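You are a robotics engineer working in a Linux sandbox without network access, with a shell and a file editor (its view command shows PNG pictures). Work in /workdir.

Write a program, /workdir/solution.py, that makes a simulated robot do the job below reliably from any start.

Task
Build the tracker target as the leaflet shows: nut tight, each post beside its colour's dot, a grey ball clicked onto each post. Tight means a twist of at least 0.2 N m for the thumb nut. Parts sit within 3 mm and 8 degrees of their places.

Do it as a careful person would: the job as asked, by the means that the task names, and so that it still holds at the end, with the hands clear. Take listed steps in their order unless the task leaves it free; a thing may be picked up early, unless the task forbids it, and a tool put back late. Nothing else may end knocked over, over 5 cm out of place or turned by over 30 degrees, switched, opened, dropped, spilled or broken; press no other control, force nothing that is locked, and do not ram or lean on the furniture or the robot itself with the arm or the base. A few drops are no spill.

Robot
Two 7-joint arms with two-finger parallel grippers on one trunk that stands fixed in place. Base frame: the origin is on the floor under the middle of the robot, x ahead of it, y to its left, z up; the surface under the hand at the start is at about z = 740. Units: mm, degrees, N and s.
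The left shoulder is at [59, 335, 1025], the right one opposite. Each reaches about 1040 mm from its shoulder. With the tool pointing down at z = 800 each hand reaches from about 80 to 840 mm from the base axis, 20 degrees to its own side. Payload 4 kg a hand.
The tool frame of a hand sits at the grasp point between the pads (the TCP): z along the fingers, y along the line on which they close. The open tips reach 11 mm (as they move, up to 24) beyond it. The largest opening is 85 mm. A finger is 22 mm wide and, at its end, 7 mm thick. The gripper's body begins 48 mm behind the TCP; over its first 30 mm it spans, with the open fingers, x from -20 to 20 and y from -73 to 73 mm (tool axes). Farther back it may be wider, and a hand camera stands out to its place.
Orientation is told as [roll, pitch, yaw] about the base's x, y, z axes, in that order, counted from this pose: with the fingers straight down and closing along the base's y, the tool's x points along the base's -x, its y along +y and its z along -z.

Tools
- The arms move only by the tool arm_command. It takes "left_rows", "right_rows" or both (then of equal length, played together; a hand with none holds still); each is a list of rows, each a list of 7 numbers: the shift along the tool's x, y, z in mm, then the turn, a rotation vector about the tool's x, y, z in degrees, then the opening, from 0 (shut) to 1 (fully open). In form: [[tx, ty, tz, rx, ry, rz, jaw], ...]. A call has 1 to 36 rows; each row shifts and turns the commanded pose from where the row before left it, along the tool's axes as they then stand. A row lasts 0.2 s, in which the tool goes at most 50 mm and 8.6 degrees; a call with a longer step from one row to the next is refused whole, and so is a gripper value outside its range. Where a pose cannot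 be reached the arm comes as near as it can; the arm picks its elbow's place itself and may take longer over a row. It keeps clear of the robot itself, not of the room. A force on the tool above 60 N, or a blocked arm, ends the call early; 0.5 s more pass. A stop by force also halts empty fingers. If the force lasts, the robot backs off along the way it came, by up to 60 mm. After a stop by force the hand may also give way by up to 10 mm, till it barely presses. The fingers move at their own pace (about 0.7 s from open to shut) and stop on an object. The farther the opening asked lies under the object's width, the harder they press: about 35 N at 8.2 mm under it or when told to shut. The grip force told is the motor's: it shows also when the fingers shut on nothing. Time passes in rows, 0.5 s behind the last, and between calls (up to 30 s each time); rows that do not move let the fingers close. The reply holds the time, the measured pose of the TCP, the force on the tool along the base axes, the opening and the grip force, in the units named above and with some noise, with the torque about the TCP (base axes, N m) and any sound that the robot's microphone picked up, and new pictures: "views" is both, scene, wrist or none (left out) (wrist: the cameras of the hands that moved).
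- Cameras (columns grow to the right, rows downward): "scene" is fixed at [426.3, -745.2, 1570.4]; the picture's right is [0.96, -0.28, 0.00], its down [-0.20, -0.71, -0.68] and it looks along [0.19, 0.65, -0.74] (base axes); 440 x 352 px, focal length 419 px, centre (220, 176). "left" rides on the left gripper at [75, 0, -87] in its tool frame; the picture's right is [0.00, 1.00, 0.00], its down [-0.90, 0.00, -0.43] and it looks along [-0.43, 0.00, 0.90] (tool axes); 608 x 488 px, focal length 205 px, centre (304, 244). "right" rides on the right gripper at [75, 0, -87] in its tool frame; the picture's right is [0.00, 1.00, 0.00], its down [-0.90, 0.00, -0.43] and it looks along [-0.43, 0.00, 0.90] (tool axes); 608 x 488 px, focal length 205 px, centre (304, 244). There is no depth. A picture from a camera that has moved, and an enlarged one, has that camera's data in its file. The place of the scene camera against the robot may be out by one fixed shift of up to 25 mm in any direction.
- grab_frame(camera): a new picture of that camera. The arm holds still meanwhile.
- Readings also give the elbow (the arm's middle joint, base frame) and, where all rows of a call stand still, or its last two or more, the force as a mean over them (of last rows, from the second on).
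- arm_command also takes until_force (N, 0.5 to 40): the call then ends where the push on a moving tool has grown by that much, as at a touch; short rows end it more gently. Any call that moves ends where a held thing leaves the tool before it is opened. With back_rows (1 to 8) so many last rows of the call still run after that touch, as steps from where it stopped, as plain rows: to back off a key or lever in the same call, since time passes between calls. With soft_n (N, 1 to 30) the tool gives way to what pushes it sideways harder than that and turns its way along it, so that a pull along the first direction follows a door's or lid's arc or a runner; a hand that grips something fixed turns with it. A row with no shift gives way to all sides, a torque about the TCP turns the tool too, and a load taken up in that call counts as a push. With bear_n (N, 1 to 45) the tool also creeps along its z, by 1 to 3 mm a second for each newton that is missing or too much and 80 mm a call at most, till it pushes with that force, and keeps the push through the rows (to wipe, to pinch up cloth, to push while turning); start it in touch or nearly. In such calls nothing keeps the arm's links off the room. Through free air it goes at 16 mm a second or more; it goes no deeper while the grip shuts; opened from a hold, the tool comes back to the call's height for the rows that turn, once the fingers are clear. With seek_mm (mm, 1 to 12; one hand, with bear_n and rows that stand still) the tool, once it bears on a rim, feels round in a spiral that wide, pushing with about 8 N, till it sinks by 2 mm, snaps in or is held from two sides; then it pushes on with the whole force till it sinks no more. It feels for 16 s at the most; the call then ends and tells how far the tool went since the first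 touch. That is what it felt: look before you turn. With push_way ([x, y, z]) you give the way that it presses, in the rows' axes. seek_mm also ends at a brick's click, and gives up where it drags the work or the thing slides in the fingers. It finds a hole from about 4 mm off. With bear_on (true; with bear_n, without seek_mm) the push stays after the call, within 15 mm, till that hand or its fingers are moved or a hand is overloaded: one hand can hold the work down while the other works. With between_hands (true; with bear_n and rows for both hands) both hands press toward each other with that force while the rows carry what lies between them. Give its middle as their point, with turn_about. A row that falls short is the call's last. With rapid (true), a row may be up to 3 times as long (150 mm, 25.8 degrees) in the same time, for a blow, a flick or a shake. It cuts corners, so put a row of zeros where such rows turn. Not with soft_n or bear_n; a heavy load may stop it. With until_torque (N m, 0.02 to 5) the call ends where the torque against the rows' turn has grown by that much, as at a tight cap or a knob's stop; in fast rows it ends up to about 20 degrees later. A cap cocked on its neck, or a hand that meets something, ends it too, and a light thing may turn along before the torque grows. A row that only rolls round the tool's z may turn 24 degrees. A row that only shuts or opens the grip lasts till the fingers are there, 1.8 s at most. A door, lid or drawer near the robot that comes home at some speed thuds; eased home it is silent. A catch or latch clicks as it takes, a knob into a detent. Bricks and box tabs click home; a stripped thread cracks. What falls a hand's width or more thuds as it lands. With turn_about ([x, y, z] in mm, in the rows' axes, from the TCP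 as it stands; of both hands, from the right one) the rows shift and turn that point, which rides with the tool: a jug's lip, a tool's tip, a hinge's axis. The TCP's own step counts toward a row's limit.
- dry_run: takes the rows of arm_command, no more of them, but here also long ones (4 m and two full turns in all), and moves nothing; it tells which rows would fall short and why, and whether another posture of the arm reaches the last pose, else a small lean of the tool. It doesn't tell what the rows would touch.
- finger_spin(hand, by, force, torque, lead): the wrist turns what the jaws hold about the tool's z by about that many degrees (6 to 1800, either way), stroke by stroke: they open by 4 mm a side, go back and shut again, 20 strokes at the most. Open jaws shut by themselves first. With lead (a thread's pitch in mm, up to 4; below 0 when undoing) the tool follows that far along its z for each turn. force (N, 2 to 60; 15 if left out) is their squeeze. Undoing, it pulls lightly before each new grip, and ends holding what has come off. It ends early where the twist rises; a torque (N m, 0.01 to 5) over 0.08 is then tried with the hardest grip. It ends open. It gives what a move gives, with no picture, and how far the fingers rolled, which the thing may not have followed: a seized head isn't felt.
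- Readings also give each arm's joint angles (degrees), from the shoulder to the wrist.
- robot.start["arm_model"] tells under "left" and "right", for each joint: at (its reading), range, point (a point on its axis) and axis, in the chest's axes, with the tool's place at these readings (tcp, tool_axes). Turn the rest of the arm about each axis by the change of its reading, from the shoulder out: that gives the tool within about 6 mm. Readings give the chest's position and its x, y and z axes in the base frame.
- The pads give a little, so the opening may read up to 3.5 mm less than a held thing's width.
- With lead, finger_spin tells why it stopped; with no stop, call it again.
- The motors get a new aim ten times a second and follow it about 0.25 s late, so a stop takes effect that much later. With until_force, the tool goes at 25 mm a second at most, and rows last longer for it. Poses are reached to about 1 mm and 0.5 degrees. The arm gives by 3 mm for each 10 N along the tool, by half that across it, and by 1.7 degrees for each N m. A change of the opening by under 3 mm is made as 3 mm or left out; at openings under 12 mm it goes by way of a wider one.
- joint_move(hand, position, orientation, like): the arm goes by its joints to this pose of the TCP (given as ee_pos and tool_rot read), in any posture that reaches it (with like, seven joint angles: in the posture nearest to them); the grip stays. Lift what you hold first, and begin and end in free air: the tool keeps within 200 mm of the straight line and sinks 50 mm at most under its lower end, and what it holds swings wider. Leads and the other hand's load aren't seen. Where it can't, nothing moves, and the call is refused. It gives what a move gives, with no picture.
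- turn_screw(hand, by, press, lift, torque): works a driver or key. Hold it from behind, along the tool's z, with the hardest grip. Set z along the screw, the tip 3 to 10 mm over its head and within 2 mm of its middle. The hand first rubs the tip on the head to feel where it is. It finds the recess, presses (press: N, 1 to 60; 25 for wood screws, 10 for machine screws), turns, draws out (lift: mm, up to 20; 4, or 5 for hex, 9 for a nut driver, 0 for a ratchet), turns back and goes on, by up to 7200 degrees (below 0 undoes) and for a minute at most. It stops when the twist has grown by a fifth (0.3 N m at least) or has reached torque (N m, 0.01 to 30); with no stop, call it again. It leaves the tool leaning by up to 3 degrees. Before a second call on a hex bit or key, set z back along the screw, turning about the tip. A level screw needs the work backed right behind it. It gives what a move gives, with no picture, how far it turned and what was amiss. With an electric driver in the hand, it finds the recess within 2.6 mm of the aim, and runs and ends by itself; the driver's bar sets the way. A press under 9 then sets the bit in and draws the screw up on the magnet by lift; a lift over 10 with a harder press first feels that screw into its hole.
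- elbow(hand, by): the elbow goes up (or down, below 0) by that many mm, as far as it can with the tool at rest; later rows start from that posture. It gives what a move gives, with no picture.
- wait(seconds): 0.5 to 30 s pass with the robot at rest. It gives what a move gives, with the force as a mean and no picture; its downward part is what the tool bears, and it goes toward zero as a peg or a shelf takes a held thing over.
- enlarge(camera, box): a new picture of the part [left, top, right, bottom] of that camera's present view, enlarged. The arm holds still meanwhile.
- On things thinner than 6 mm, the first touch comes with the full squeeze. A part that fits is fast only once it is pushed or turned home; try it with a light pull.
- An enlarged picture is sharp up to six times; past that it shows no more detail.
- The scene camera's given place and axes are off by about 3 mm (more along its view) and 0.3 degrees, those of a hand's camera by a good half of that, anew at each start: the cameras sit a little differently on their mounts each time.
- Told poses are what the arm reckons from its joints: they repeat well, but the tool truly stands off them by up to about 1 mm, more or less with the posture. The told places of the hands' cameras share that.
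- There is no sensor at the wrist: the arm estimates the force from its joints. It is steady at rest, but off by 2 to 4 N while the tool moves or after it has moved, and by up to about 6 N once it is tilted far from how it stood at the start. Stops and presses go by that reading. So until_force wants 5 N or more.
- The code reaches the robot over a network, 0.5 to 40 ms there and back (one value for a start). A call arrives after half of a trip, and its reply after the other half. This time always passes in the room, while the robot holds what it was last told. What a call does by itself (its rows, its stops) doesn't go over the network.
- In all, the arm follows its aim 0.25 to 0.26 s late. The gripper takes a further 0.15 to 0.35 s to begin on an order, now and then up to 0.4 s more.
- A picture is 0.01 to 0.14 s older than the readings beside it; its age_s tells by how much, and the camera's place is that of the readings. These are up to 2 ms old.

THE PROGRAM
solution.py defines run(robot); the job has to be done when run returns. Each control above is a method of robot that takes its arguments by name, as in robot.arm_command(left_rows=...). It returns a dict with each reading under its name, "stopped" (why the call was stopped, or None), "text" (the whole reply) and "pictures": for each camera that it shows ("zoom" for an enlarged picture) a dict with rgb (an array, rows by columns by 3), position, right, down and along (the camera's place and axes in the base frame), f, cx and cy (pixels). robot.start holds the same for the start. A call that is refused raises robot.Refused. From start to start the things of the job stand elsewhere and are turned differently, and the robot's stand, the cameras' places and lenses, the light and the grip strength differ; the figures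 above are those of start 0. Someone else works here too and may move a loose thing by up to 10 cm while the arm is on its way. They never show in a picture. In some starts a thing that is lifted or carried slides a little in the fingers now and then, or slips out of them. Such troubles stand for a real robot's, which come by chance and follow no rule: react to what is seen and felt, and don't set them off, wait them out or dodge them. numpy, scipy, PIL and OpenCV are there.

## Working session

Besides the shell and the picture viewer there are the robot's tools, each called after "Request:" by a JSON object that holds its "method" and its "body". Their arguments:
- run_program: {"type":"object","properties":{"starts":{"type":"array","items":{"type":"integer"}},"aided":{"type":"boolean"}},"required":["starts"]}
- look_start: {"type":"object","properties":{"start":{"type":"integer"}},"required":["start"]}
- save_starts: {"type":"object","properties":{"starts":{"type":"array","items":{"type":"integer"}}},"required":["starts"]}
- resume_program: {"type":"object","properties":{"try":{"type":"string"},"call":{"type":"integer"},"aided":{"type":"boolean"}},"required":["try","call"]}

Start 0 reads:
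time: 0.0
left_ee_pos: [492.4, 229.5, 995.4]
left_tool_rot: [-0.1, 0.0, 0.0]
left_force: [0.0, 0.0, 0.0]
left_wrist_torque: [0.0, 0.0, 0.0]
left_width: 85.3
left_grasp_force: 0.1
left_joint angles: [-12.4, 25.6, -37.7, 89.1, 16.2, 70.9, 152.1]
left_elbow: [231.8, 375.2, 1405.9]
right_ee_pos: [471.1, -272.3, 1082.0]
right_tool_rot: [0.0, -0.1, 0.0]
right_force: [0.0, 0.0, 0.0]
right_wrist_torque: [0.0, 0.0, 0.0]
right_width: 85.3
right_grasp_force: 0.0
right_joint angles: [-38.1, 34.9, -82.7, 81.8, 34.6, 92.5, 138.7]
right_elbow: [239.1, -484.2, 1373.9]
chest position: [0.1, 0.1, 1024.6]
chest axes: [[1.0, 0.0004, 0.0], [-0.0004, 1.0, 0.0], [0.0, 0.0, 1.0]]
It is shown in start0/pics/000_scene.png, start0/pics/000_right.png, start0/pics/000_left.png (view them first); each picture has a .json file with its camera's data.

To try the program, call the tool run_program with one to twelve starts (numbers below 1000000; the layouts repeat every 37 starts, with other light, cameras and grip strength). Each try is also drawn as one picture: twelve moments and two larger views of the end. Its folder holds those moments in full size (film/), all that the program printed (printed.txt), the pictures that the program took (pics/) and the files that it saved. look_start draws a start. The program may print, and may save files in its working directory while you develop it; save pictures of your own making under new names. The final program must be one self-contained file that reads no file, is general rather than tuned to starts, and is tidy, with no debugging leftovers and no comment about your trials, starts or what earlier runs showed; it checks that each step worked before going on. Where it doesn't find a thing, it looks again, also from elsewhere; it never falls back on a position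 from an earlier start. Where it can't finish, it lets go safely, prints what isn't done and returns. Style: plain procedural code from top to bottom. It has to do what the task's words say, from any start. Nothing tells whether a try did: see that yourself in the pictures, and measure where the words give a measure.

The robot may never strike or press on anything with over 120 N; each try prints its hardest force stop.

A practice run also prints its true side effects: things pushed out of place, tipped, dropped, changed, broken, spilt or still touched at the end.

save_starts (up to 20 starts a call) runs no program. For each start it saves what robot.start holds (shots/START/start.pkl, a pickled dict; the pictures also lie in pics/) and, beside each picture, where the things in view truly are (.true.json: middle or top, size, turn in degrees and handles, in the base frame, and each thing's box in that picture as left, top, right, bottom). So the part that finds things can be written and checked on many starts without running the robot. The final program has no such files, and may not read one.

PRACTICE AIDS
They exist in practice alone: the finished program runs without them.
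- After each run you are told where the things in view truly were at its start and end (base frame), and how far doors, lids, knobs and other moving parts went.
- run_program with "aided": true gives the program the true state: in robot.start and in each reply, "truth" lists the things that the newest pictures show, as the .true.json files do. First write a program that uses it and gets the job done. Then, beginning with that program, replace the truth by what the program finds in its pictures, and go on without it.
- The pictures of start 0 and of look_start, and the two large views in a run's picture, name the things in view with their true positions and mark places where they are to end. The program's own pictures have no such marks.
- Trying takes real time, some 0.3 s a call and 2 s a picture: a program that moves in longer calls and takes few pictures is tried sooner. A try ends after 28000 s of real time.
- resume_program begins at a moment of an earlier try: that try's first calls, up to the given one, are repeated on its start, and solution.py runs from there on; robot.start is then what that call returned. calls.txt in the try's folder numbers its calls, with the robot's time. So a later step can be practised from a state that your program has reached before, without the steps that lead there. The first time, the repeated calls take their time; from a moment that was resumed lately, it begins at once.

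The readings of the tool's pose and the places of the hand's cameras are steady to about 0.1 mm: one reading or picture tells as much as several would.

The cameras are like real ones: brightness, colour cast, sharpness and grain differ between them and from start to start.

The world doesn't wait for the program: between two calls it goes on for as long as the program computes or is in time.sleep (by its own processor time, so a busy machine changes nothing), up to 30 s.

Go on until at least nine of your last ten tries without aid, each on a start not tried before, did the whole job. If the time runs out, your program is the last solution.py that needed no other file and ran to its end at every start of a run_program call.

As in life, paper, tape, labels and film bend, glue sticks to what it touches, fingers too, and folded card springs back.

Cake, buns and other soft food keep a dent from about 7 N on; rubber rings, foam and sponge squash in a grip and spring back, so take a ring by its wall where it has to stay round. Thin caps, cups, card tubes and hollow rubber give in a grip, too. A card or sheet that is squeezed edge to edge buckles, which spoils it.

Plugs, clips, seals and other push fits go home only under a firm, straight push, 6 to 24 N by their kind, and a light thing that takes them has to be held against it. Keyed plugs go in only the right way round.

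```bash
cd /workdir; ls -laR . | head -50; for f in start0/pics/*.json; do echo $f; cat $f; echo; done; nproc; free -g; python3 --version
```

```text
.:
total 16
drwxr-xr-x  4 agent agent 4096 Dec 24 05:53 .
drwxr-xr-x 22 root  root  4096 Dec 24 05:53 ..
drwxr-xr-x  2 agent agent 4096 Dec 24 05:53 pics
drwxr-xr-x  3 agent agent 4096 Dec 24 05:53 start0

./pics:
total 8
drwxr-xr-x 2 agent agent 4096 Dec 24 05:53 .
drwxr-xr-x 4 agent agent 4096 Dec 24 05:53 ..

./start0:
total 12
drwxr-xr-x 3 agent agent 4096 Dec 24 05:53 .
drwxr-xr-x 4 agent agent 4096 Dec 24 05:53 ..
drwxr-xr-x 2 agent agent 4096 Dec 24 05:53 pics

./start0/pics:
total 1068
drwxr-xr-x 2 agent agent   4096 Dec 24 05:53 .
drwxr-xr-x 3 agent agent   4096 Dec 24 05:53 ..
-rw-r--r-- 1 agent agent    195 Jan  1  1970 000_left.json
-rw-r--r-- 1 agent agent 402838 Jan  1  1970 000_left.png
-rw-r--r-- 1 agent agent    195 Jan  1  1970 000_right.json
-rw-r--r-- 1 agent agent 448855 Jan  1  1970 000_right.png
-rw-r--r-- 1 agent agent    194 Jan  1  1970 000_scene.json
-rw-r--r-- 1 agent agent 213334 Jan  1  1970 000_scene.png
start0/pics/000_left.json
{"position": [417.3, 229.8, 1082.9], "right": [0.0009, 1.0, -0.0011], "down": [0.9027, -0.0002, 0.4303], "along": [0.4303, -0.0013, -0.9027], "f": 205.2, "cx": 304.0, "cy": 244.0, "age_s": 0.034}
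start0/pics/000_right.json
{"position": [396.7, -271.9, 1169.6], "right": [0.0013, 1.0, 0.0002], "down": [0.9022, -0.0012, 0.4313], "along": [0.4313, -0.0004, -0.9022], "f": 205.2, "cx": 304.0, "cy": 244.0, "age_s": 0.024}
start0/pics/000_scene.json
{"position": [426.3, -745.2, 1570.4], "right": [0.9605, -0.2781, 0.0], "down": [-0.2047, -0.707, -0.677], "along": [0.1883, 0.6502, -0.736], "f": 418.8, "cx": 220.0, "cy": 176.0, "age_s": 0.059}
2
               total        used        free      shared  buff/cache   available
Mem:               3           0           3           0           0           3
Swap:              0           0           0
Python 3.13.15
```

View /workdir/start0/pics/000_scene.png

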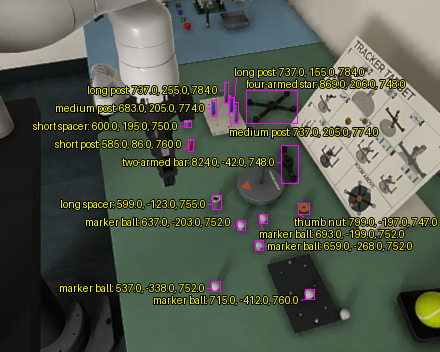

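View /workdir/start0/pics/000_right.png

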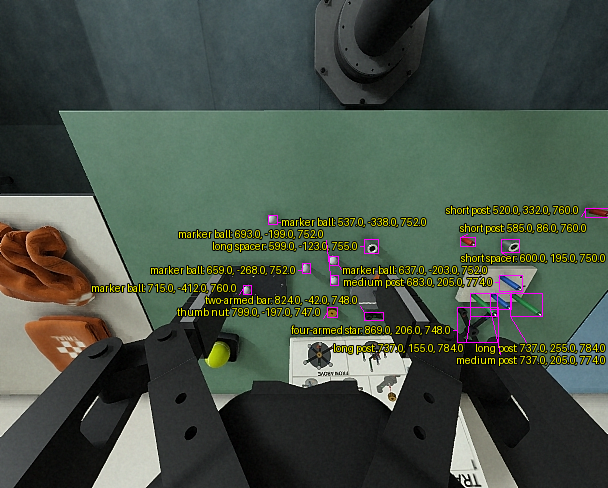

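View /workdir/start0/pics/000_left.png

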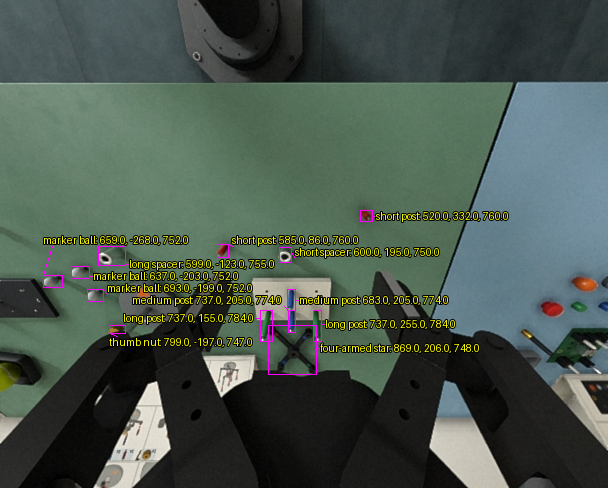

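Request:
{"method": "save_starts", "body": {"starts": [0,1,2,3,4,5,6,7,8,9,10,11,12,13,14,15,16,17,18,19]}}

```text
shots/0: start.pkl, pics/000_scene.true.json, pics/000_right.true.json, pics/000_left.true.json
shots/1: start.pkl, pics/000_scene.true.json, pics/000_right.true.json, pics/000_left.true.json
shots/2: start.pkl, pics/000_scene.true.json, pics/000_right.true.json, pics/000_left.true.json
shots/3: start.pkl, pics/000_scene.true.json, pics/000_right.true.json, pics/000_left.true.json
shots/4: start.pkl, pics/000_scene.true.json, pics/000_right.true.json, pics/000_left.true.json
shots/5: start.pkl, pics/000_scene.true.json, pics/000_right.true.json, pics/000_left.true.json
shots/6: start.pkl, pics/000_scene.true.json, pics/000_right.true.json, pics/000_left.true.json
shots/7: start.pkl, pics/000_scene.true.json, pics/000_right.true.json, pics/000_left.true.json
shots/8: start.pkl, pics/000_scene.true.json, pics/000_right.true.json, pics/000_left.true.json
shots/9: start.pkl, pics/000_scene.true.json, pics/000_right.true.json, pics/000_left.true.json
shots/10: start.pkl, pics/000_scene.true.json, pics/000_right.true.json, pics/000_left.true.json
shots/11: start.pkl, pics/000_scene.true.json, pics/000_right.true.json, pics/000_left.true.json
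shots/12: start.pkl, pics/000_scene.true.json, pics/000_right.true.json, pics/000_left.true.json
shots/13: start.pkl, pics/000_scene.true.json, pics/000_right.true.json, pics/000_left.true.json
shots/14: start.pkl, pics/000_scene.true.json, pics/000_right.true.json, pics/000_left.true.json
shots/15: start.pkl, pics/000_scene.true.json, pics/000_right.true.json, pics/000_left.true.json
shots/16: start.pkl, pics/000_scene.true.json, pics/000_right.true.json, pics/000_left.true.json
shots/17: start.pkl, pics/000_scene.true.json, pics/000_right.true.json, pics/000_left.true.json
shots/18: start.pkl, pics/000_scene.true.json, pics/000_right.true.json, pics/000_left.true.json
shots/19: start.pkl, pics/000_scene.true.json, pics/000_right.true.json, pics/000_left.true.json
```

Request:
{"method": "look_start", "body": {"start": 1}}

```text
time: 0.0
left_ee_pos: [534.1, 272.1, 1019.7]
left_tool_rot: [-0.1, 0.0, 0.1]
left_force: [0.0, 0.0, 0.0]
left_wrist_torque: [0.0, 0.0, 0.0]
left_width: 85.2
left_grasp_force: 0.1
left_joint angles: [-20.5, 31.4, -46.3, 79.0, 22.5, 79.1, 154.2]
left_elbow: [259.0, 412.2, 1385.9]
right_ee_pos: [423.2, -179.9, 1082.7]
right_tool_rot: [0.0, 0.0, -0.1]
right_force: [0.0, 0.0, 0.0]
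right_wrist_torque: [0.0, 0.0, 0.0]
right_width: 85.2
right_grasp_force: 0.1
right_joint angles: [-12.0, 16.2, -45.8, 85.9, 11.6, 82.9, 145.7]
right_elbow: [169.1, -359.9, 1429.9]
chest position: [0.2, 0.0, 1024.7]
chest axes: [[1.0, 0.0, 0.0], [0.0, 1.0, 0.0], [0.0, 0.0, 1.0]]
pictures: runs/002_start1/pics/000_scene.png, runs/002_start1/pics/000_right.png, runs/002_start1/pics/000_left.png
```

Request:
{"method": "save_starts", "body": {"starts": [20,21,22,23,24,25,26,27,28,29,30,31,32,33,34,35,36]}}

```text
shots/20: start.pkl, pics/000_scene.true.json, pics/000_right.true.json, pics/000_left.true.json
shots/21: start.pkl, pics/000_scene.true.json, pics/000_right.true.json, pics/000_left.true.json
shots/22: start.pkl, pics/000_scene.true.json, pics/000_right.true.json, pics/000_left.true.json
shots/23: start.pkl, pics/000_scene.true.json, pics/000_right.true.json, pics/000_left.true.json
shots/24: start.pkl, pics/000_scene.true.json, pics/000_right.true.json, pics/000_left.true.json
shots/25: start.pkl, pics/000_scene.true.json, pics/000_right.true.json, pics/000_left.true.json
shots/26: start.pkl, pics/000_scene.true.json, pics/000_right.true.json, pics/000_left.true.json
shots/27: start.pkl, pics/000_scene.true.json, pics/000_right.true.json, pics/000_left.true.json
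shots/28: start.pkl, pics/000_scene.true.json, pics/000_right.true.json, pics/000_left.true.json
shots/29: start.pkl, pics/000_scene.true.json, pics/000_right.true.json, pics/000_left.true.json
shots/30: start.pkl, pics/000_scene.true.json, pics/000_right.true.json, pics/000_left.true.json
shots/31: start.pkl, pics/000_scene.true.json, pics/000_right.true.json, pics/000_left.true.json
shots/32: start.pkl, pics/000_scene.true.json, pics/000_right.true.json, pics/000_left.true.json
shots/33: start.pkl, pics/000_scene.true.json, pics/000_right.true.json, pics/000_left.true.json
shots/34: start.pkl, pics/000_scene.true.json, pics/000_right.true.json, pics/000_left.true.json
shots/35: start.pkl, pics/000_scene.true.json, pics/000_right.true.json, pics/000_left.true.json
shots/36: start.pkl, pics/000_scene.true.json, pics/000_right.true.json, pics/000_left.true.json
```

```bash
cd /workdir; ls -R shots/0; cat shots/0/pics/000_scene.true.json; echo; python3 -c "
import pickle
s=pickle.load(open('shots/0/start.pkl','rb'))
for k,v in s.items():
    if k=='pictures':
        for c,p in v.items(): print(c,{a:(b.shape if hasattr(b,'shape') else b) for a,b in p.items()})
    else: print(k,':',v)
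"; pip list 2>/dev/null
```

```text
shots/0:
pics
start.pkl

shots/0/pics:
000_left.json
000_left.png
000_left.true.json
000_right.json
000_right.png
000_right.true.json
000_scene.json
000_scene.png
000_scene.true.json
{"time_s": 0.0, "things": [{"name": "short spacer", "centre": [600.0, 195.0, 750.0], "size": [22.0, 22.0, 20.0], "yaw": -64.0, "tilt": 0, "foot_top_z": [740.0, 760.0], "box": [184, 120, 191, 127]}, {"name": "four-armed star", "centre": [869.0, 206.0, 748.0], "size": [170.0, 107.0, 16.0], "yaw": 10.0, "tilt": 0, "foot_top_z": [740.0, 756.0], "box": [246, 90, 297, 123]}, {"name": "long spacer", "centre": [599.0, -123.0, 755.0], "size": [22.0, 22.0, 30.0], "yaw": 125.0, "tilt": 0, "foot_top_z": [740.0, 770.0], "box": [212, 195, 221, 209]}, {"name": "two-armed bar", "centre": [824.0, -42.0, 748.0], "size": [32.0, 127.0, 16.0], "yaw": 178.0, "tilt": 0, "foot_top_z": [740.0, 756.0], "box": [281, 145, 298, 183]}, {"name": "long post", "centre": [737.0, 255.0, 784.0], "size": [12.0, 12.0, 81.0], "yaw": -90.0, "tilt": 0, "foot_top_z": [744.0, 825.0], "box": [224, 82, 228, 103]}, {"name": "medium post", "centre": [683.0, 205.0, 774.0], "size": [12.0, 12.0, 61.0], "yaw": -90.0, "tilt": 0, "foot_top_z": [744.0, 805.0], "box": [211, 100, 216, 116]}, {"name": "short post", "centre": [585.0, 86.0, 760.0], "size": [12.0, 12.0, 41.0], "yaw": -7.0, "tilt": 0, "foot_top_z": [740.0, 781.0], "box": [188, 139, 193, 151]}, {"name": "medium post", "centre": [737.0, 205.0, 774.0], "size": [12.0, 12.0, 61.0], "yaw": -90.0, "tilt": 0, "foot_top_z": [744.0, 805.0], "box": [229, 97, 233, 112]}, {"name": "long post", "centre": [737.0, 155.0, 784.0], "size": [12.0, 12.0, 81.0], "yaw": -90.0, "tilt": 0, "foot_top_z": [744.0, 825.0], "box": [234, 102, 238, 123]}, {"name": "short post", "centre":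 [520.0, 332.0, 760.0], "size": [12.0, 12.0, 41.0], "yaw": 151.0, "tilt": 0, "foot_top_z": [740.0, 781.0]}, {"name": "thumb nut", "centre": [799.0, -197.0, 747.0], "size": [26.0, 26.0, 15.0], "yaw": 132.0, "tilt": 0, "foot_top_z": [740.0, 755.0], "box": [298, 203, 309, 214]}, {"name": "marker ball", "centre": [637.0, -203.0, 752.0], "size": [19.0, 19.0, 24.0], "yaw": 83.0, "tilt": 0, "foot_top_z": [740.0, 764.0], "box": [237, 220, 245, 230]}, {"name": "marker ball", "centre": [537.0, -338.0, 752.0], "size": [19.0, 19.0, 24.0], "yaw": -130.0, "tilt": 0, "foot_top_z": [740.0, 764.0], "box": [211, 281, 220, 291]}, {"name": "marker ball", "centre": [715.0, -412.0, 760.0], "size": [19.0, 19.0, 24.0], "yaw": -172.0, "tilt": 0, "foot_top_z": [748.0, 772.0], "box": [305, 289, 314, 299]}, {"name": "marker ball", "centre": [693.0, -199.0, 752.0], "size": [19.0, 19.0, 24.0], "yaw": -55.0, "tilt": 0, "foot_top_z": [740.0, 764.0], "box": [259, 214, 267, 223]}, {"name": "marker ball", "centre": [659.0, -268.0, 752.0], "size": [19.0, 19.0, 24.0], "yaw": -74.0, "tilt": 0, "foot_top_z": [740.0, 764.0], "box": [255, 240, 263, 250]}]}
stopped : None
text : time: 0.0
left_ee_pos: [492.4, 229.5, 995.4]
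left_tool_rot: [-0.1, 0.0, 0.0]
left_force: [0.0, 0.0, 0.0]
left_wrist_torque: [0.0, 0.0, 0.0]
left_width: 85.3
left_grasp_force: 0.1
left_joint angles: [-12.4, 25.6, -37.7, 89.1, 16.2, 70.9, 152.1]
left_elbow: [231.8, 375.2, 1405.9]
right_ee_pos: [471.1, -272.3, 1082.0]
right_tool_rot: [0.0, -0.1, 0.0]
right_force: [0.0, 0.0, 0.0]
right_wrist_torque: [0.0, 0.0, 0.0]
right_width: 85.3
right_grasp_force: 0.0
right_joint angles: [-38.1, 34.9, -82.7, 81.8, 34.6, 92.5, 138.7]
right_elbow: [239.1, -484.2, 1373.9]
chest position: [0.1, 0.1, 1024.6]
chest axes: [[1.0, 0.0004, 0.0], [-0.0004, 1.0, 0.0], [0.0, 0.0, 1.0]]
time : 0.0
left_ee_pos : [492.4, 229.5, 995.4]
left_tool_rot : [-0.1, 0.0, 0.0]
left_force : [0.0, 0.0, 0.0]
left_wrist_torque : [0.0, 0.0, 0.0]
left_width : 85.3
left_grasp_force : 0.1
left_joint angles : [-12.4, 25.6, -37.7, 89.1, 16.2, 70.9, 152.1]
left_elbow : [231.8, 375.2, 1405.9]
right_ee_pos : [471.1, -272.3, 1082.0]
right_tool_rot : [0.0, -0.1, 0.0]
right_force : [0.0, 0.0, 0.0]
right_wrist_torque : [0.0, 0.0, 0.0]
right_width : 85.3
right_grasp_force : 0.0
right_joint angles : [-38.1, 34.9, -82.7, 81.8, 34.6, 92.5, 138.7]
right_elbow : [239.1, -484.2, 1373.9]
chest position : [0.1, 0.1, 1024.6]
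chest axes : [[1.0, 0.0004, 0.0], [-0.0004, 1.0, 0.0], [0.0, 0.0, 1.0]]
scene {'position': (3,), 'right': (3,), 'down': (3,), 'along': (3,), 'f': 418.8, 'cx': 220.0, 'cy': 176.0, 'age_s': 0.059, 'rgb': (352, 440, 3)}
right {'position': (3,), 'right': (3,), 'down': (3,), 'along': (3,), 'f': 205.2, 'cx': 304.0, 'cy': 244.0, 'age_s': 0.024, 'rgb': (488, 608, 3)}
left {'position': (3,), 'right': (3,), 'down': (3,), 'along': (3,), 'f': 205.2, 'cx': 304.0, 'cy': 244.0, 'age_s': 0.034, 'rgb': (488, 608, 3)}
arm_model : {'left': {'at': [-12.4, 25.58, -37.74, 89.09, 16.19, 70.88, 152.06], 'range': [[-175.0, 175.0], [-126.0, 126.0], [-175.0, 175.0], [2.0, 145.0], [-175.0, 175.0], [-117.0, 117.0], [-175.0, 175.0]], 'point': [[60.0, 330.0, -128.4], [58.8, 335.2, 0.0], [146.2, 361.0, 189.8], [232.6, 374.8, 381.2], [404.2, 276.8, 314.7], [492.5, 229.7, 280.1], [492.5, 229.4, 112.6]], 'axis': [[0.0, 0.0, -1.0], [-0.2148, 0.9767, 0.0], [0.4217, 0.0928, 0.902], [0.3693, 0.8909, -0.2643], [0.8347, -0.443, -0.3271], [0.4685, 0.8835, -0.0009], [0.0001, -0.0011, -1.0]], 'slides': [False, False, False, False, False, False, False], 'tcp': [492.5, 229.2, -29.4], 'tool_axes': [[-1.0, 0.0, -0.0001], [0.0, 1.0, -0.0011], [0.0001, -0.0011, -1.0]]}, 'right': {'at': [-38.1, 34.86, -82.72, 81.8, 34.6, 92.54, 138.7], 'range': [[-175.0, 175.0], [-126.0, 126.0], [-175.0, 175.0], [2.0, 145.0], [-175.0, 175.0], [-117.0, 117.0], [-175.0, 175.0]], 'point': [[60.0, -330.0, -128.4], [56.7, -334.2, 0.0], [147.4, -413.4, 172.6], [238.4, -483.8, 348.9], [391.3, -342.6, 361.9], [470.8, -272.7, 366.7], [470.8, -272.5, 199.3]], 'axis': [[0.0, 0.0, 1.0], [0.6171, 0.7869, 0.0], [-0.4498, 0.3527, -0.8206], [-0.5624, 0.6019, 0.567], [-0.7509, -0.6588, -0.0454], [-0.6595, 0.7517, -0.0004], [-0.0011, -0.0004, 1.0]], 'slides':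 [False, False, False, False, False, False, False], 'tcp': [471.0, -272.5, 57.2], 'tool_axes': [[-1.0, 0.0008, -0.0011], [0.0008, 1.0, 0.0004], [0.0011, 0.0004, -1.0]]}}
```

```bash
cd /workdir; mkdir -p tmp; cat > tmp/mont.py <<'E'
import sys
from PIL import Image, ImageDraw
def mont(files, out, cols, scale=1, labels=None):
    ims=[Image.open(f).convert('RGB') if isinstance(f,str) else f for f in files]
    ims=[i.resize((int(i.width*scale),int(i.height*scale)),Image.LANCZOS) for i in ims]
    w=max(i.width for i in ims);h=max(i.height for i in ims)
    rows=(len(ims)+cols-1)//cols
    M=Image.new('RGB',(w*cols,h*rows))
    d=ImageDraw.Draw(M)
    for k,i in enumerate(ims):
        M.paste(i,((k%cols)*w,(k//cols)*h))
        if labels: d.text(((k%cols)*w+3,(k//cols)*h+3),str(labels[k]),fill=(255,255,0))
    M.save(out)
E
python3 -c "
import sys; sys.path.insert(0,'tmp')
from mont import *
for a in range(0,36,12):
    mont([f'shots/{i}/pics/000_scene.png' for i in range(a,a+12)],f'tmp/m{a}.png',4,1,list(range(a,a+12)))
"; python3 -c "import scipy,cv2,numpy,PIL;print(scipy.__version__,cv2.__version__,numpy.__version__,PIL.__version__)"; python3 -c "import torch" ; python3 -c "import sklearn"; python3 -c "import matplotlib"; which gcc g++
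```

```text
1.16.1 4.12.0 2.3.5 12.3.0Traceback (most recent call last):
  File "<string>", line 1, in <module>
    import torch
ModuleNotFoundError: No module named 'torch'
Traceback (most recent call last):
  File "<string>", line 1, in <module>
    import sklearn
ModuleNotFoundError: No module named 'sklearn'
Traceback (most recent call last):
  File "<string>", line 1, in <module>
    import matplotlib
ModuleNotFoundError: No module named 'matplotlib'
which: no gcc in (/usr/local/sbin:/usr/local/bin:/usr/sbin:/usr/bin:/sbin:/bin)
which: no g++ in (/usr/local/sbin:/usr/local/bin:/usr/sbin:/usr/bin:/sbin:/bin)
```

View /workdir/tmp/m0.png

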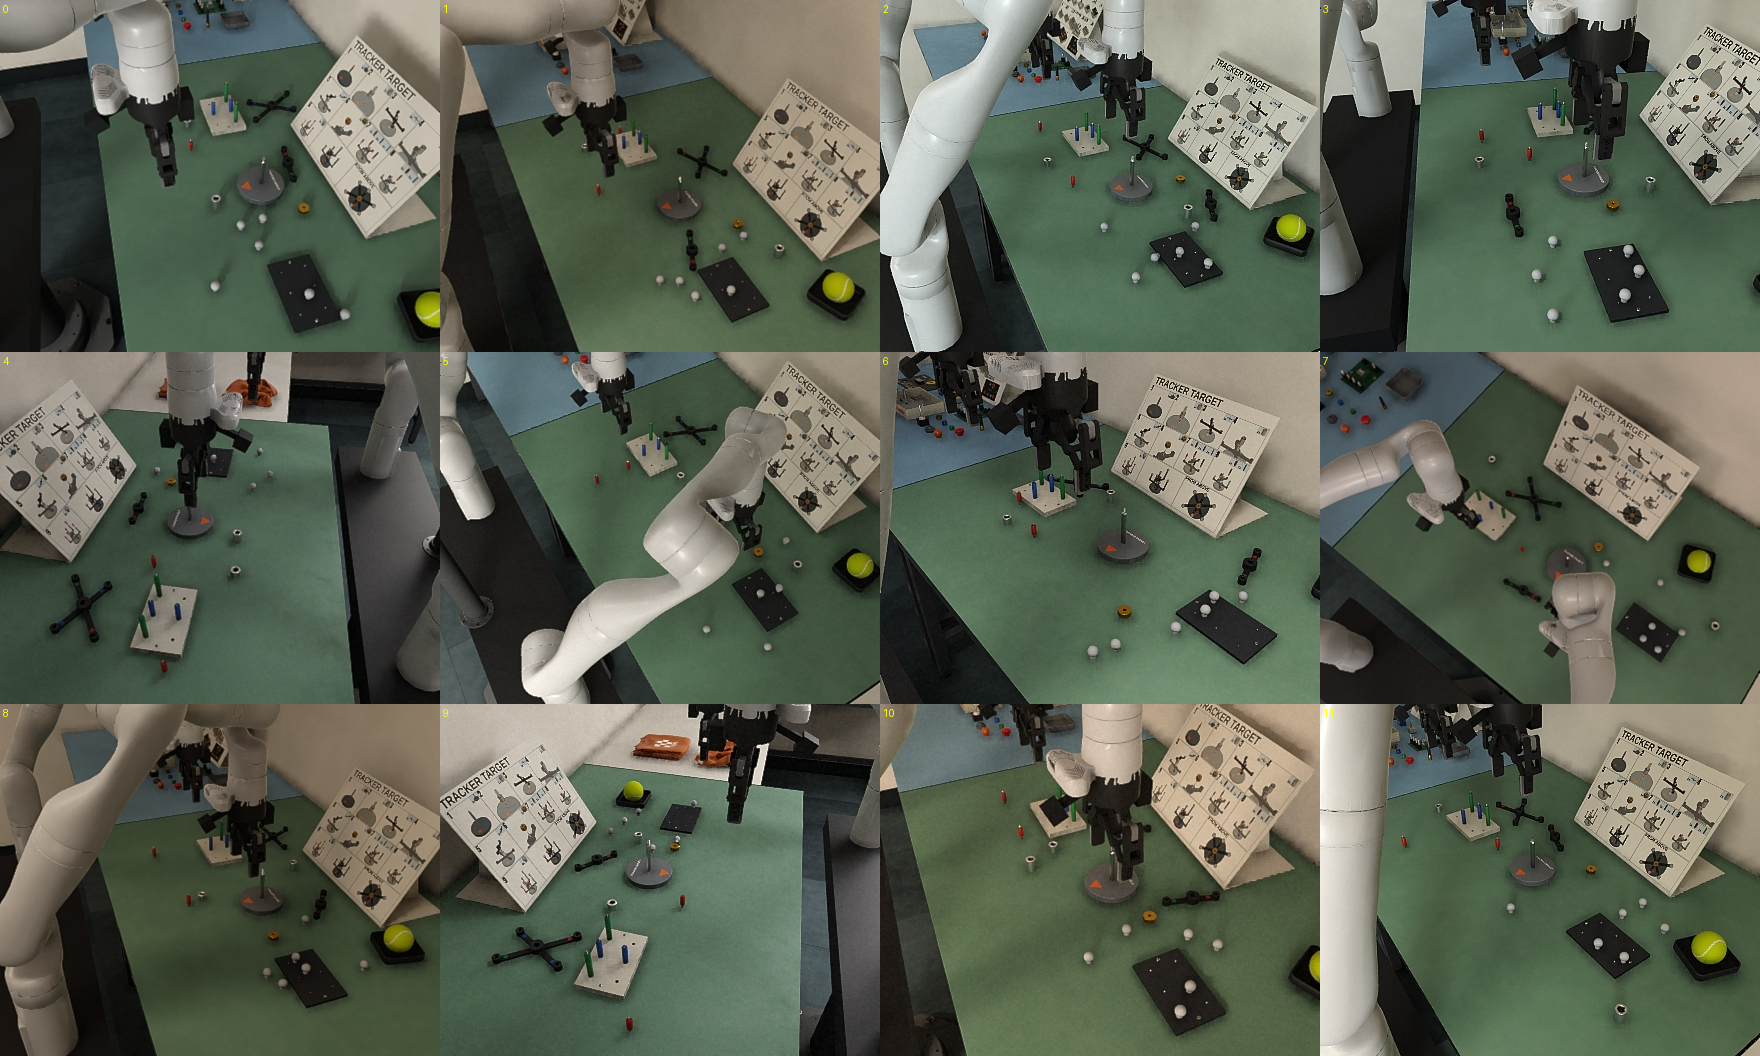

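```bash
cd /workdir; cat > tmp/truth.py <<'E'
import json,pickle,collections
def truth(i):
    T={}
    for c in ('scene','left','right'):
        for t in json.load(open(f'shots/{i}/pics/000_{c}.true.json'))['things']:
            T[(t['name'],tuple(t['centre']) if 'centre' in t else str(t))]=t
    return list(T.values())
E
python3 -c "
import sys; sys.path.insert(0,'tmp')
from truth import *
import numpy as np
G=collections.defaultdict(list)
for i in range(37):
    T=truth(i)
    s=pickle.load(open(f'shots/{i}/start.pkl','rb'))
    print(i,len(T),s['left_ee_pos'],s['right_ee_pos'],s['chest position'],s['pictures']['left']['f'],s['pictures']['scene']['f'],s['pictures']['scene']['position'])
    for t in T: G[t['name']].append(t)
for n,L in G.items():
    c=np.array([t['centre'] for t in L]); print(n,len(L),c.min(0),c.max(0),set(tuple(t['size']) for t in L),set(t['tilt'] for t in L),set(tuple(t['foot_top_z']) for t in L), set(k for t in L for k in t))
for n in ('four-armed star','two-armed bar'): print([(t['centre'][:2],t['yaw']) for t in G[n]])
"
```

```text
0 16 [492.4, 229.5, 995.4] [471.1, -272.3, 1082.0] [0.1, 0.1, 1024.6] 205.2 418.8 [ 426.3 -745.2 1570.4]
1 16 [534.1, 272.1, 1019.7] [423.2, -179.9, 1082.7] [0.2, 0.0, 1024.7] 205.2 483.6 [ 198.1 -910.8 1676.7]
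2 16 [440.2, 132.7, 1057.3] [472.7, -268.4, 1083.6] [0.3, -0.1, 1024.8] 205.2 483.6 [   86.1 -1026.7  1519.5]
3 16 [375.9, 20.2, 1004.3] [471.7, -461.0, 1059.4] [-0.0, -0.2, 1024.9] 205.2 421.0 [ 316.1 -902.8 1342.3]
4 16 [509.8, 188.2, 1006.7] [438.2, -139.8, 1058.9] [0.0, -0.1, 1024.8] 205.2 384.9 [ 383.2  733.9 1435.5]
5 16 [440.3, 133.4, 1069.7] [540.9, -249.1, 986.5] [-0.1, -0.1, 1024.7] 205.2 483.6 [  78.9 -701.2 1906.3]
6 16 [431.5, 157.8, 1058.8] [420.3, -187.1, 1072.1] [0.0, -0.1, 1024.9] 205.2 462.3 [  86.8 -674.6 1383.3]
7 16 [481.6, 251.2, 1073.1] [441.6, -129.9, 1045.4] [0.2, -0.0, 1024.8] 205.2 483.6 [ 246.1 -195.4 2172.6]
8 16 [507.1, 195.7, 984.4] [493.3, -229.4, 1003.6] [0.1, 0.1, 1024.9] 205.2 483.6 [  153.1 -1022.5  1524.5]
9 16 [410.0, 208.6, 1089.8] [536.3, -239.2, 992.3] [-0.1, 0.1, 1024.9] 205.2 403.5 [ 368.7  802.8 1408.9]
10 16 [537.0, 82.2, 984.9] [517.2, -355.1, 1015.9] [-0.0, -0.1, 1024.8] 205.2 462.2 [ 286.7 -820.4 1457.1]
11 16 [475.6, 263.1, 1011.2] [441.5, -128.1, 1089.0] [-0.1, -0.0, 1024.9] 205.2 414.9 [  90.7 -696.2 1416.9]
12 16 [515.7, 173.5, 1022.6] [433.7, -152.7, 1078.4] [0.0, -0.0, 1024.7] 205.2 400.0 [ 364.8 -634.6 1500.7]
13 16 [450.3, 90.4, 1028.4] [472.4, -268.0, 1005.8] [-0.0, 0.2, 1024.8] 205.2 370.7 [ 511.  -863.7 1407.3]
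14 16 [455.3, 64.2, 1088.5] [440.2, -380.1, 1047.6] [0.1, 0.1, 1024.8] 205.2 433.7 [ 248.5  597.  1421.3]
15 16 [449.3, 96.9, 1089.8] [487.0, -240.8, 1025.3] [0.2, -0.1, 1024.6] 205.2 382.9 [ 411.   587.2 1503.9]
16 16 [468.0, 277.3, 1042.6] [455.2, -62.1, 1090.5] [-0.1, -0.0, 1024.6] 205.2 483.6 [ 199.5 1047.8 1584.7]
17 16 [511.1, 182.7, 1013.2] [427.7, -169.9, 1057.3] [0.2, -0.1, 1024.8] 205.2 472.6 [ 193.2 -989.7 1091.4]
18 16 [521.4, 152.9, 986.9] [454.8, -297.7, 1062.0] [-0.0, 0.0, 1024.7] 205.2 399.0 [ 452.8 -360.9 1811.5]
19 16 [505.4, 199.1, 998.1] [489.5, -235.9, 1058.4] [-0.0, -0.0, 1024.8] 205.2 450.9 [ 258.3 -765.7 1421.2]
20 16 [373.5, 44.8, 1056.4] [464.6, -281.9, 1054.5] [0.1, 0.1, 1024.9] 205.2 403.6 [ 342.1  171.1 1722.7]
21 16 [535.2, 93.8, 1018.8] [454.6, -298.0, 1074.8] [-0.1, -0.1, 1024.9] 205.2 483.6 [  144.5 -1003.2  1602.3]
22 16 [451.2, 89.8, 1072.7] [530.7, -368.9, 992.9] [0.1, 0.1, 1024.6] 205.2 368.4 [ 364.2 -104.8 1791.3]
23 16 [447.7, 104.8, 1088.3] [403.5, -219.5, 1087.4] [0.0, -0.3, 1024.9] 205.2 405.0 [ 350.2  662.9 1503.1]
24 16 [501.8, 209.0, 1010.9] [493.3, -228.0, 1010.2] [-0.1, 0.0, 1024.9] 205.2 403.6 [ 246.7  738.8 1423. ]
25 16 [493.3, 227.7, 1001.8] [507.0, -195.1, 1003.6] [-0.1, -0.1, 1024.8] 205.2 483.6 [   2.7  721.3 1133.8]
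26 16 [529.5, 121.4, 1009.0] [449.0, -305.1, 1050.8] [-0.1, -0.0, 1024.9] 205.2 415.1 [ 496.2  505.7 1569.1]
27 16 [446.7, 110.2, 1049.1] [530.3, -335.3, 1015.8] [0.1, -0.1, 1024.6] 205.2 427.8 [ 324.4 -919.5 1275. ]
28 16 [450.3, 94.4, 1032.9] [501.0, -376.1, 1016.6] [0.1, 0.1, 1024.8] 205.2 483.6 [-136.  -848.2 1673. ]
29 16 [483.8, 246.7, 1053.6] [518.4, -163.1, 981.0] [0.1, 0.1, 1024.7] 205.2 390.7 [ 300.9  797.  1369.6]
30 16 [530.0, 119.2, 1003.4] [454.5, -299.2, 1043.2] [0.1, 0.1, 1024.9] 205.2 455.1 [ 189.8  749.4 1420.9]
31 16 [538.0, 78.8, 1020.9] [441.0, -318.7, 1064.3] [0.1, 0.0, 1024.8] 205.2 389.0 [ 245.8 -868.1 1455.9]
32 16 [487.2, 240.4, 984.5] [500.7, -210.3, 1013.3] [-0.2, 0.1, 1024.8] 205.2 483.6 [ 205.9 -625.5 1931.8]
33 16 [532.2, 225.6, 998.1] [518.9, -161.6, 1000.0] [0.0, -0.1, 1024.9] 205.2 412.9 [ 322.3  845.  1395.6]
34 16 [454.6, 69.2, 1059.9] [474.0, -266.1, 1036.4] [-0.0, 0.0, 1024.7] 205.2 442.7 [ 156.1  603.5 1382.3]
35 16 [476.1, 261.4, 1087.8] [497.4, -219.3, 1009.5] [0.1, -0.0, 1024.9] 205.2 348.6 [ 428.4  -29.4 1787.7]
36 16 [503.2, 204.4, 989.4] [514.9, -175.9, 1022.6] [-0.1, -0.1, 1024.8] 205.2 483.6 [ 174.9  725.1 1391.8]
short spacer 37 [ 343. -174.  750.] [820. 487. 750.] {(22.0, 22.0, 20.0)} {0} {(740.0, 760.0)} {'name', 'foot_top_z', 'size', 'centre', 'yaw', 'tilt', 'box'}
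four-armed star 37 [698.  28. 748.] [869. 414. 748.] {(170.0, 107.0, 16.0)} {0} {(740.0, 756.0)} {'name', 'foot_top_z', 'size', 'centre', 'yaw', 'tilt', 'box'}
long spacer 37 [ 445. -556.  755.] [825. 133. 755.] {(22.0, 22.0, 30.0)} {0} {(740.0, 770.0)} {'name', 'foot_top_z', 'size', 'centre', 'yaw', 'tilt', 'box'}
two-armed bar 37 [ 396. -347.  748.] [837.  94. 748.] {(32.0, 127.0, 16.0)} {0} {(740.0, 756.0)} {'name', 'foot_top_z', 'size', 'centre', 'yaw', 'tilt', 'box'}
long post 74 [587. 105. 784.] [737. 405. 784.] {(12.0, 12.0, 81.0)} {0} {(744.0, 825.0)} {'name', 'foot_top_z', 'size', 'centre', 'yaw', 'tilt', 'box'}
medium post 74 [533. 155. 774.] [737. 355. 774.] {(12.0, 12.0, 61.0)} {0} {(744.0, 805.0)} {'name', 'foot_top_z', 'size', 'centre', 'yaw', 'tilt', 'box'}
short post 74 [335. -33. 746.] [747. 460. 760.] {(12.0, 12.0, 41.0)} {0, 90} {(740.0, 781.0), (738.0, 754.0)} {'name', 'foot_top_z', 'size', 'centre', 'yaw', 'tilt', 'box'}
thumb nut 37 [ 457. -340.  747.] [808.  21. 747.] {(26.0, 26.0, 15.0)} {0} {(740.0, 755.0)} {'name', 'foot_top_z', 'size', 'centre', 'yaw', 'tilt', 'box'}
marker ball 185 [ 356. -502.  748.] [792. -12. 760.] {(19.0, 19.0, 24.0)} {0, 74, 75} {(740.0, 764.0), (732.0, 765.0), (748.0, 772.0), (734.0, 763.0)} {'name', 'foot_top_z', 'size', 'centre', 'yaw', 'tilt', 'box'}
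[([869.0, 206.0], 10.0), ([828.0, 98.0], -90.0), ([770.0, 141.0], -95.0), ([705.0, 137.0], 22.0), ([743.0, 302.0], -78.0), ([777.0, 282.0], -44.0), ([783.0, 264.0], -83.0), ([747.0, 222.0], -91.0), ([817.0, 285.0], -113.0), ([775.0, 316.0], 13.0), ([755.0, 73.0], -81.0), ([716.0, 279.0], -95.0), ([791.0, 354.0], 135.0), ([830.0, 28.0], 90.0), ([762.0, 84.0], -92.0), ([831.0, 200.0], 33.0), ([702.0, 264.0], -76.0), ([763.0, 204.0], -85.0), ([816.0, 109.0], -88.0), ([859.0, 274.0], -87.0), ([742.0, 103.0], 176.0), ([809.0, 169.0], 82.0), ([725.0, 189.0], 164.0), ([856.0, 121.0], 23.0), ([726.0, 254.0], 20.0), ([762.0, 279.0], -109.0), ([853.0, 238.0], 118.0), ([808.0, 180.0], -111.0), ([708.0, 96.0], -5.0), ([843.0, 299.0], 121.0), ([706.0, 335.0], -83.0), ([704.0, 159.0], -135.0), ([770.0, 269.0], 72.0), ([837.0, 414.0], 77.0), ([698.0, 171.0], -101.0), ([761.0, 186.0], 90.0), ([755.0, 375.0], 60.0)]
[([824.0, -42.0], 178.0), ([629.0, -204.0], -17.0), ([782.0, -201.0], 158.0), ([396.0, -236.0], -172.0), ([729.0, -31.0], -172.0), ([497.0, -134.0], -178.0), ([837.0, -273.0], 116.0), ([488.0, 66.0], 15.0), ([770.0, -113.0], -33.0), ([778.0, -7.0], -33.0), ([758.0, -262.0], 80.0), ([717.0, 94.0], 164.0), ([742.0, 31.0], 19.0), ([714.0, -242.0], 95.0), ([477.0, -211.0], 3.0), ([559.0, -224.0], 59.0), ([737.0, -77.0], -179.0), ([399.0, -114.0], 50.0), ([822.0, -284.0], -86.0), ([805.0, -347.0], 96.0), ([739.0, -233.0], -69.0), ([650.0, -145.0], -85.0), ([698.0, 10.0], 11.0), ([450.0, -197.0], 110.0), ([453.0, -69.0], -177.0), ([657.0, -142.0], -156.0), ([829.0, -82.0], -61.0), ([442.0, -93.0], 22.0), ([729.0, -237.0], -148.0), ([759.0, -165.0], 8.0), ([770.0, -287.0], 78.0), ([705.0, -276.0], -138.0), ([801.0, -172.0], -6.0), ([543.0, -80.0], 33.0), ([666.0, -290.0], 63.0), ([767.0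, -115.0], 65.0), ([771.0, 75.0], -102.0)]
```

```bash
cd /workdir; cat > solution.py <<'E'
import numpy as np
from scipy.spatial.transform import Rotation as Rot
R0 = np.diag([-1.0, 1.0, -1.0])
def run(robot):
    s = robot.start
    print(s.get('truth'))
    r = robot.enlarge(camera='scene', box=[290,30,440,240])
    print(r['text'])
    r = robot.joint_move(hand='right', position=[760,-60,1000], orientation=[0,-25,0])
    print(r['text'])
    r = robot.grab_frame(camera='right')
    print(r['text'])
    r = robot.enlarge(camera='right', box=[200,100,408,300])
    print(r['text'], r['pictures']['zoom']['rgb'].shape, {k:v for k,v in r['pictures']['zoom'].items() if k!='rgb'})
E
```

```text
(no output)
```

Request:
{"method": "run_program", "body": {"starts": [0], "aided": true}}

```text
start 0: the program ran to its end; ended at 3 s after 4 calls; force stops 0; side effects: none; picture: runs/004_start0/film.png
truly, at the start (base frame, mm): short spacer middle [600.0, 195.0, 750.0], turned -64.0 degrees; four-armed star middle [869.0, 206.0, 748.0], turned 10.0 degrees; long spacer middle [599.0, -123.0, 755.0], turned 125.0 degrees; two-armed bar middle [824.0, -42.0, 748.0], turned 178.0 degrees; long post middle [737.0, 255.0, 784.0], turned -90.0 degrees; medium post middle [683.0, 205.0, 774.0], turned -90.0 degrees; short post middle [585.0, 86.0, 760.0], turned -7.0 degrees; medium post middle [737.0, 205.0, 774.0], turned -90.0 degrees; long post middle [737.0, 155.0, 784.0], turned -90.0 degrees; short post middle [520.0, 332.0, 760.0], turned 151.0 degrees; thumb nut middle [799.0, -197.0, 747.0], turned 132.0 degrees; marker ball middle [637.0, -203.0, 752.0], turned 83.0 degrees; marker ball middle [537.0, -338.0, 752.0], turned -130.0 degrees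; marker ball middle [715.0, -412.0, 760.0], turned -172.0 degrees; marker ball middle [693.0, -199.0, 752.0], turned -55.0 degrees; marker ball middle [659.0, -268.0, 752.0], turned -74.0 degrees
truly, at the end (base frame, mm): short spacer middle [600.0, 195.0, 750.0], turned -64.0 degrees; four-armed star middle [869.0, 206.0, 748.0], turned 10.0 degrees; long spacer middle [599.0, -123.0, 755.0], turned 125.0 degrees; two-armed bar middle [824.0, -42.0, 748.0], turned 178.0 degrees; long post middle [737.0, 255.0, 784.0], turned -90.0 degrees; medium post middle [683.0, 205.0, 774.0], turned -90.0 degrees; short post middle [585.0, 86.0, 760.0], turned -7.0 degrees; medium post middle [737.0, 205.0, 774.0], turned -90.0 degrees; long post middle [737.0, 155.0, 784.0], turned -90.0 degrees; short post middle [520.0, 332.0, 760.0], turned 151.0 degrees; thumb nut middle [799.0, -197.0, 747.0], turned 132.0 degrees; marker ball middle [637.0, -203.0, 752.0], turned 83.0 degrees; marker ball middle [537.0, -338.0, 752.0], turned -130.0 degrees; marker ball middle [715.0, -412.0, 760.0], turned -172.0 degrees; marker ball middle [693.0, -199.0, 752.0], turned -55.0 degrees; marker ball middle [659.0, -268.0, 752.0], turned -74.0 degrees
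61.0], 'yaw': -90.0, 'tilt': 0, 'foot_top_z': [744.0, 805.0]}, {'name': 'short post', 'centre': [585.0, 86.0, 760.0], 'size': [12.0, 12.0, 41.0], 'yaw': -7.0, 'tilt': 0, 'foot_top_z': [740.0, 781.0]}, {'name': 'medium post', 'centre': [737.0, 205.0, 774.0], 'size': [12.0, 12.0, 61.0], 'yaw': -90.0, 'tilt': 0, 'foot_top_z': [744.0, 805.0]}, {'name': 'long post', 'centre': [737.0, 155.0, 784.0], 'size': [12.0, 12.0, 81.0], 'yaw': -90.0, 'tilt': 0, 'foot_top_z': [744.0, 825.0]}, {'name': 'short post', 'centre': [520.0, 332.0, 760.0], 'size': [12.0, 12.0, 41.0], 'yaw': 151.0, 'tilt': 0, 'foot_top_z': [740.0, 781.0]}, {'name': 'thumb nut', 'centre': [799.0, -197.0, 747.0], 'size': [26.0, 26.0, 15.0], 'yaw': 132.0, 'tilt': 0, 'foot_top_z': [740.0, 755.0]}, {'name': 'marker ball', 'centre': [637.0, -203.0, 752.0], 'size': [19.0, 19.0, 24.0], 'yaw': 83.0, 'tilt': 0, 'foot_top_z': [740.0, 764.0]}, {'name': 'marker ball', 'centre': [537.0, -338.0, 752.0], 'size': [19.0, 19.0, 24.0], 'yaw': -130.0, 'tilt': 0, 'foot_top_z': [740.0, 764.0]}, {'name': 'marker ball', 'centre': [715.0, -412.0, 760.0], 'size': [19.0, 19.0, 24.0], 'yaw': -172.0, 'tilt': 0, 'foot_top_z': [748.0, 772.0]}, {'name': 'marker ball', 'centre': [693.0, -199.0, 752.0], 'size': [19.0, 19.0, 24.0], 'yaw': -55.0, 'tilt': 0, 'foot_top_z': [740.0, 764.0]}, {'name': 'marker ball', 'centre': [659.0, -268.0, 752.0], 'size': [19.0, 19.0, 24.0], 'yaw': -74.0, 'tilt': 0, 'foot_top_z': [740.0, 764.0]}]
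1.68 times; it has an f, cx and cy of its own
time: 3.1
left_ee_pos: [492.3, 229.7, 995.4]
left_tool_rot: [-0.1, 0.0, 0.0]
left_force: [-0.3, 0.0, -0.6]
left_wrist_torque: [0.08, 0.09, 0.03]
left_width: 85.3
left_grasp_force: 0.1
left_joint angles: [-12.4, 25.6, -37.7, 89.1, 16.2, 70.9, 152.1]
left_elbow: [231.8, 375.2, 1405.9]
right_ee_pos: [759.8, -59.6, 1000.5]
right_tool_rot: [-0.2, -25.0, 0.3]
right_force: [1.9, 2.2, 1.3]
right_wrist_torque: [-0.18, 0.13, -0.32]
right_width: 85.3
right_grasp_force: 0.0
right_joint angles: [13.3, 53.1, -37.8, 44.2, 45.7, 70.2, 138.8]
right_elbow: [387.0, -260.0, 1280.9]
chest position: [0.1, 0.1, 1024.6]
chest axes: [[1.0, 0.0001, 0.0001], [-0.0001, 1.0, 0.0], [-0.0001, 0.0, 1.0]]
taken
2.44 times; it has an f, cx and cy of its own (488, 608, 3) {'position': array([ 656.2,  -59.5, 1048.1]), 'right': array([-2.2e-03,  1.0e+00,  2.0e-04]), 'down': array([0.6357, 0.0012, 0.7719]), 'along': array([ 0.7719,  0.0019, -0.6357]), 'f': 500.7, 'cx': 304.0, 'cy': 351.4, 'age_s': 0.036}
```

```bash
cd /workdir; ls -R runs/004_start0; cat runs/004_start0/calls.txt
```

```text
runs/004_start0:
calls.txt
film
film.png
pics
printed.txt
solution.py

runs/004_start0/film:
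00_0s.png
01_0s.png
02_0s.png
03_0s.png
04_0s.png
05_0s.png
06_3s.png
07_3s.png
08_3s.png
09_3s.png
10_3s.png
11_3s.png

runs/004_start0/pics:
000_left.json
000_left.png
000_right.json
000_right.png
000_scene.json
000_scene.png
001_zoom.json
001_zoom.png
003_right.json
003_right.png
004_zoom.json
004_zoom.png
1 0.1 s enlarge
2 3.1 s joint_move
3 3.1 s grab_frame
4 3.2 s enlarge
```

View /workdir/runs/004_start0/film.png

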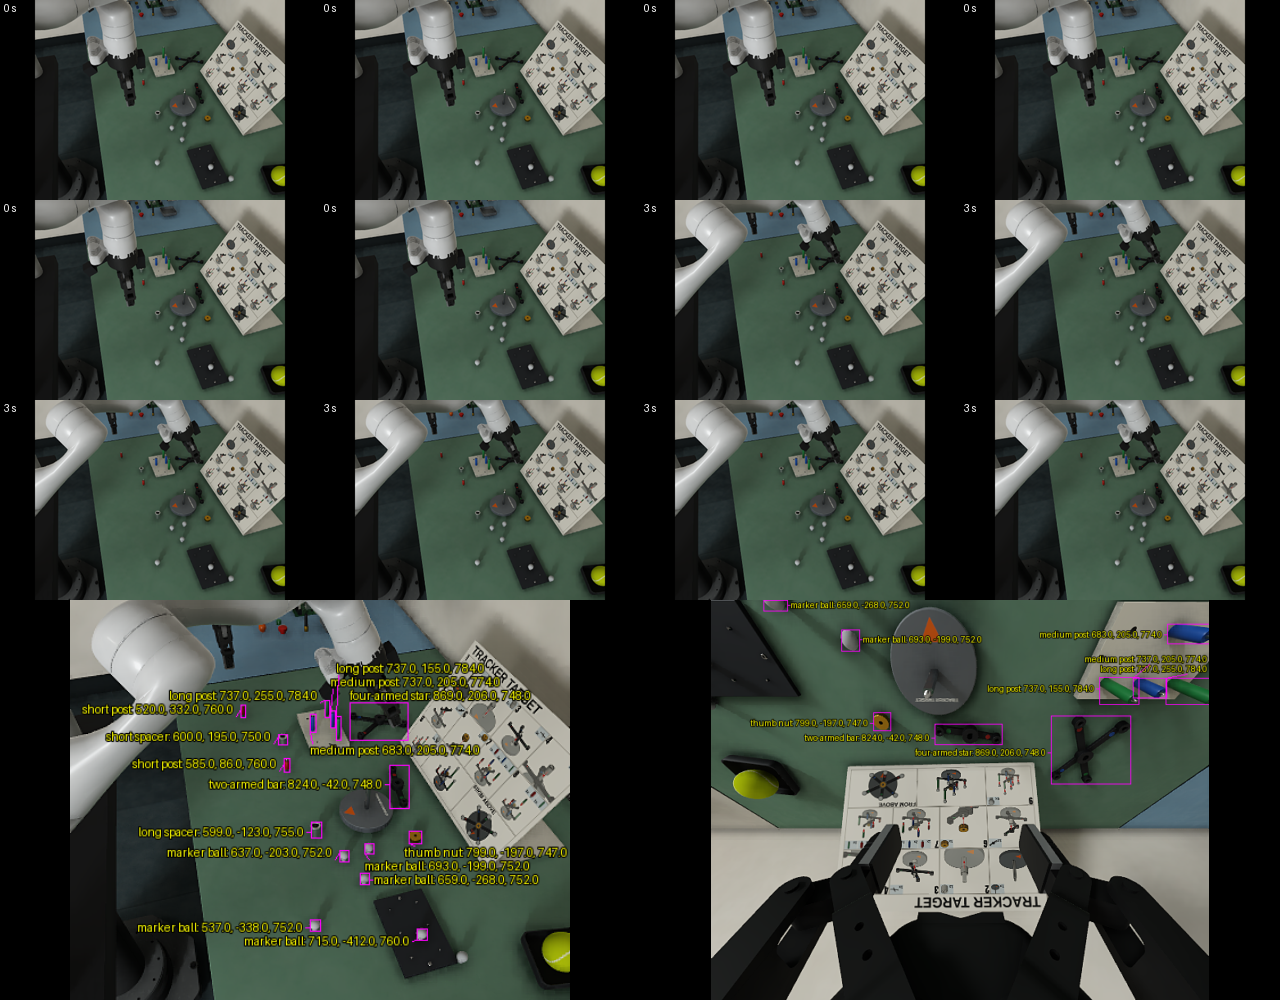

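```bash
cd /workdir; cat > solution.py <<'E'
import numpy as np
def run(robot):
    r = robot.joint_move(hand='right', position=[800,-80,1030], orientation=[0,-45,0])
    print(r['text'])
    r = robot.grab_frame(camera='right')
    for y in (120,200):
      for x in (160,260,360):
        r = robot.enlarge(camera='right', box=[x,y,x+110,y+88])
    r = robot.enlarge(camera='right', box=[150,100,450,340])
E
```

```text
(no output)
```

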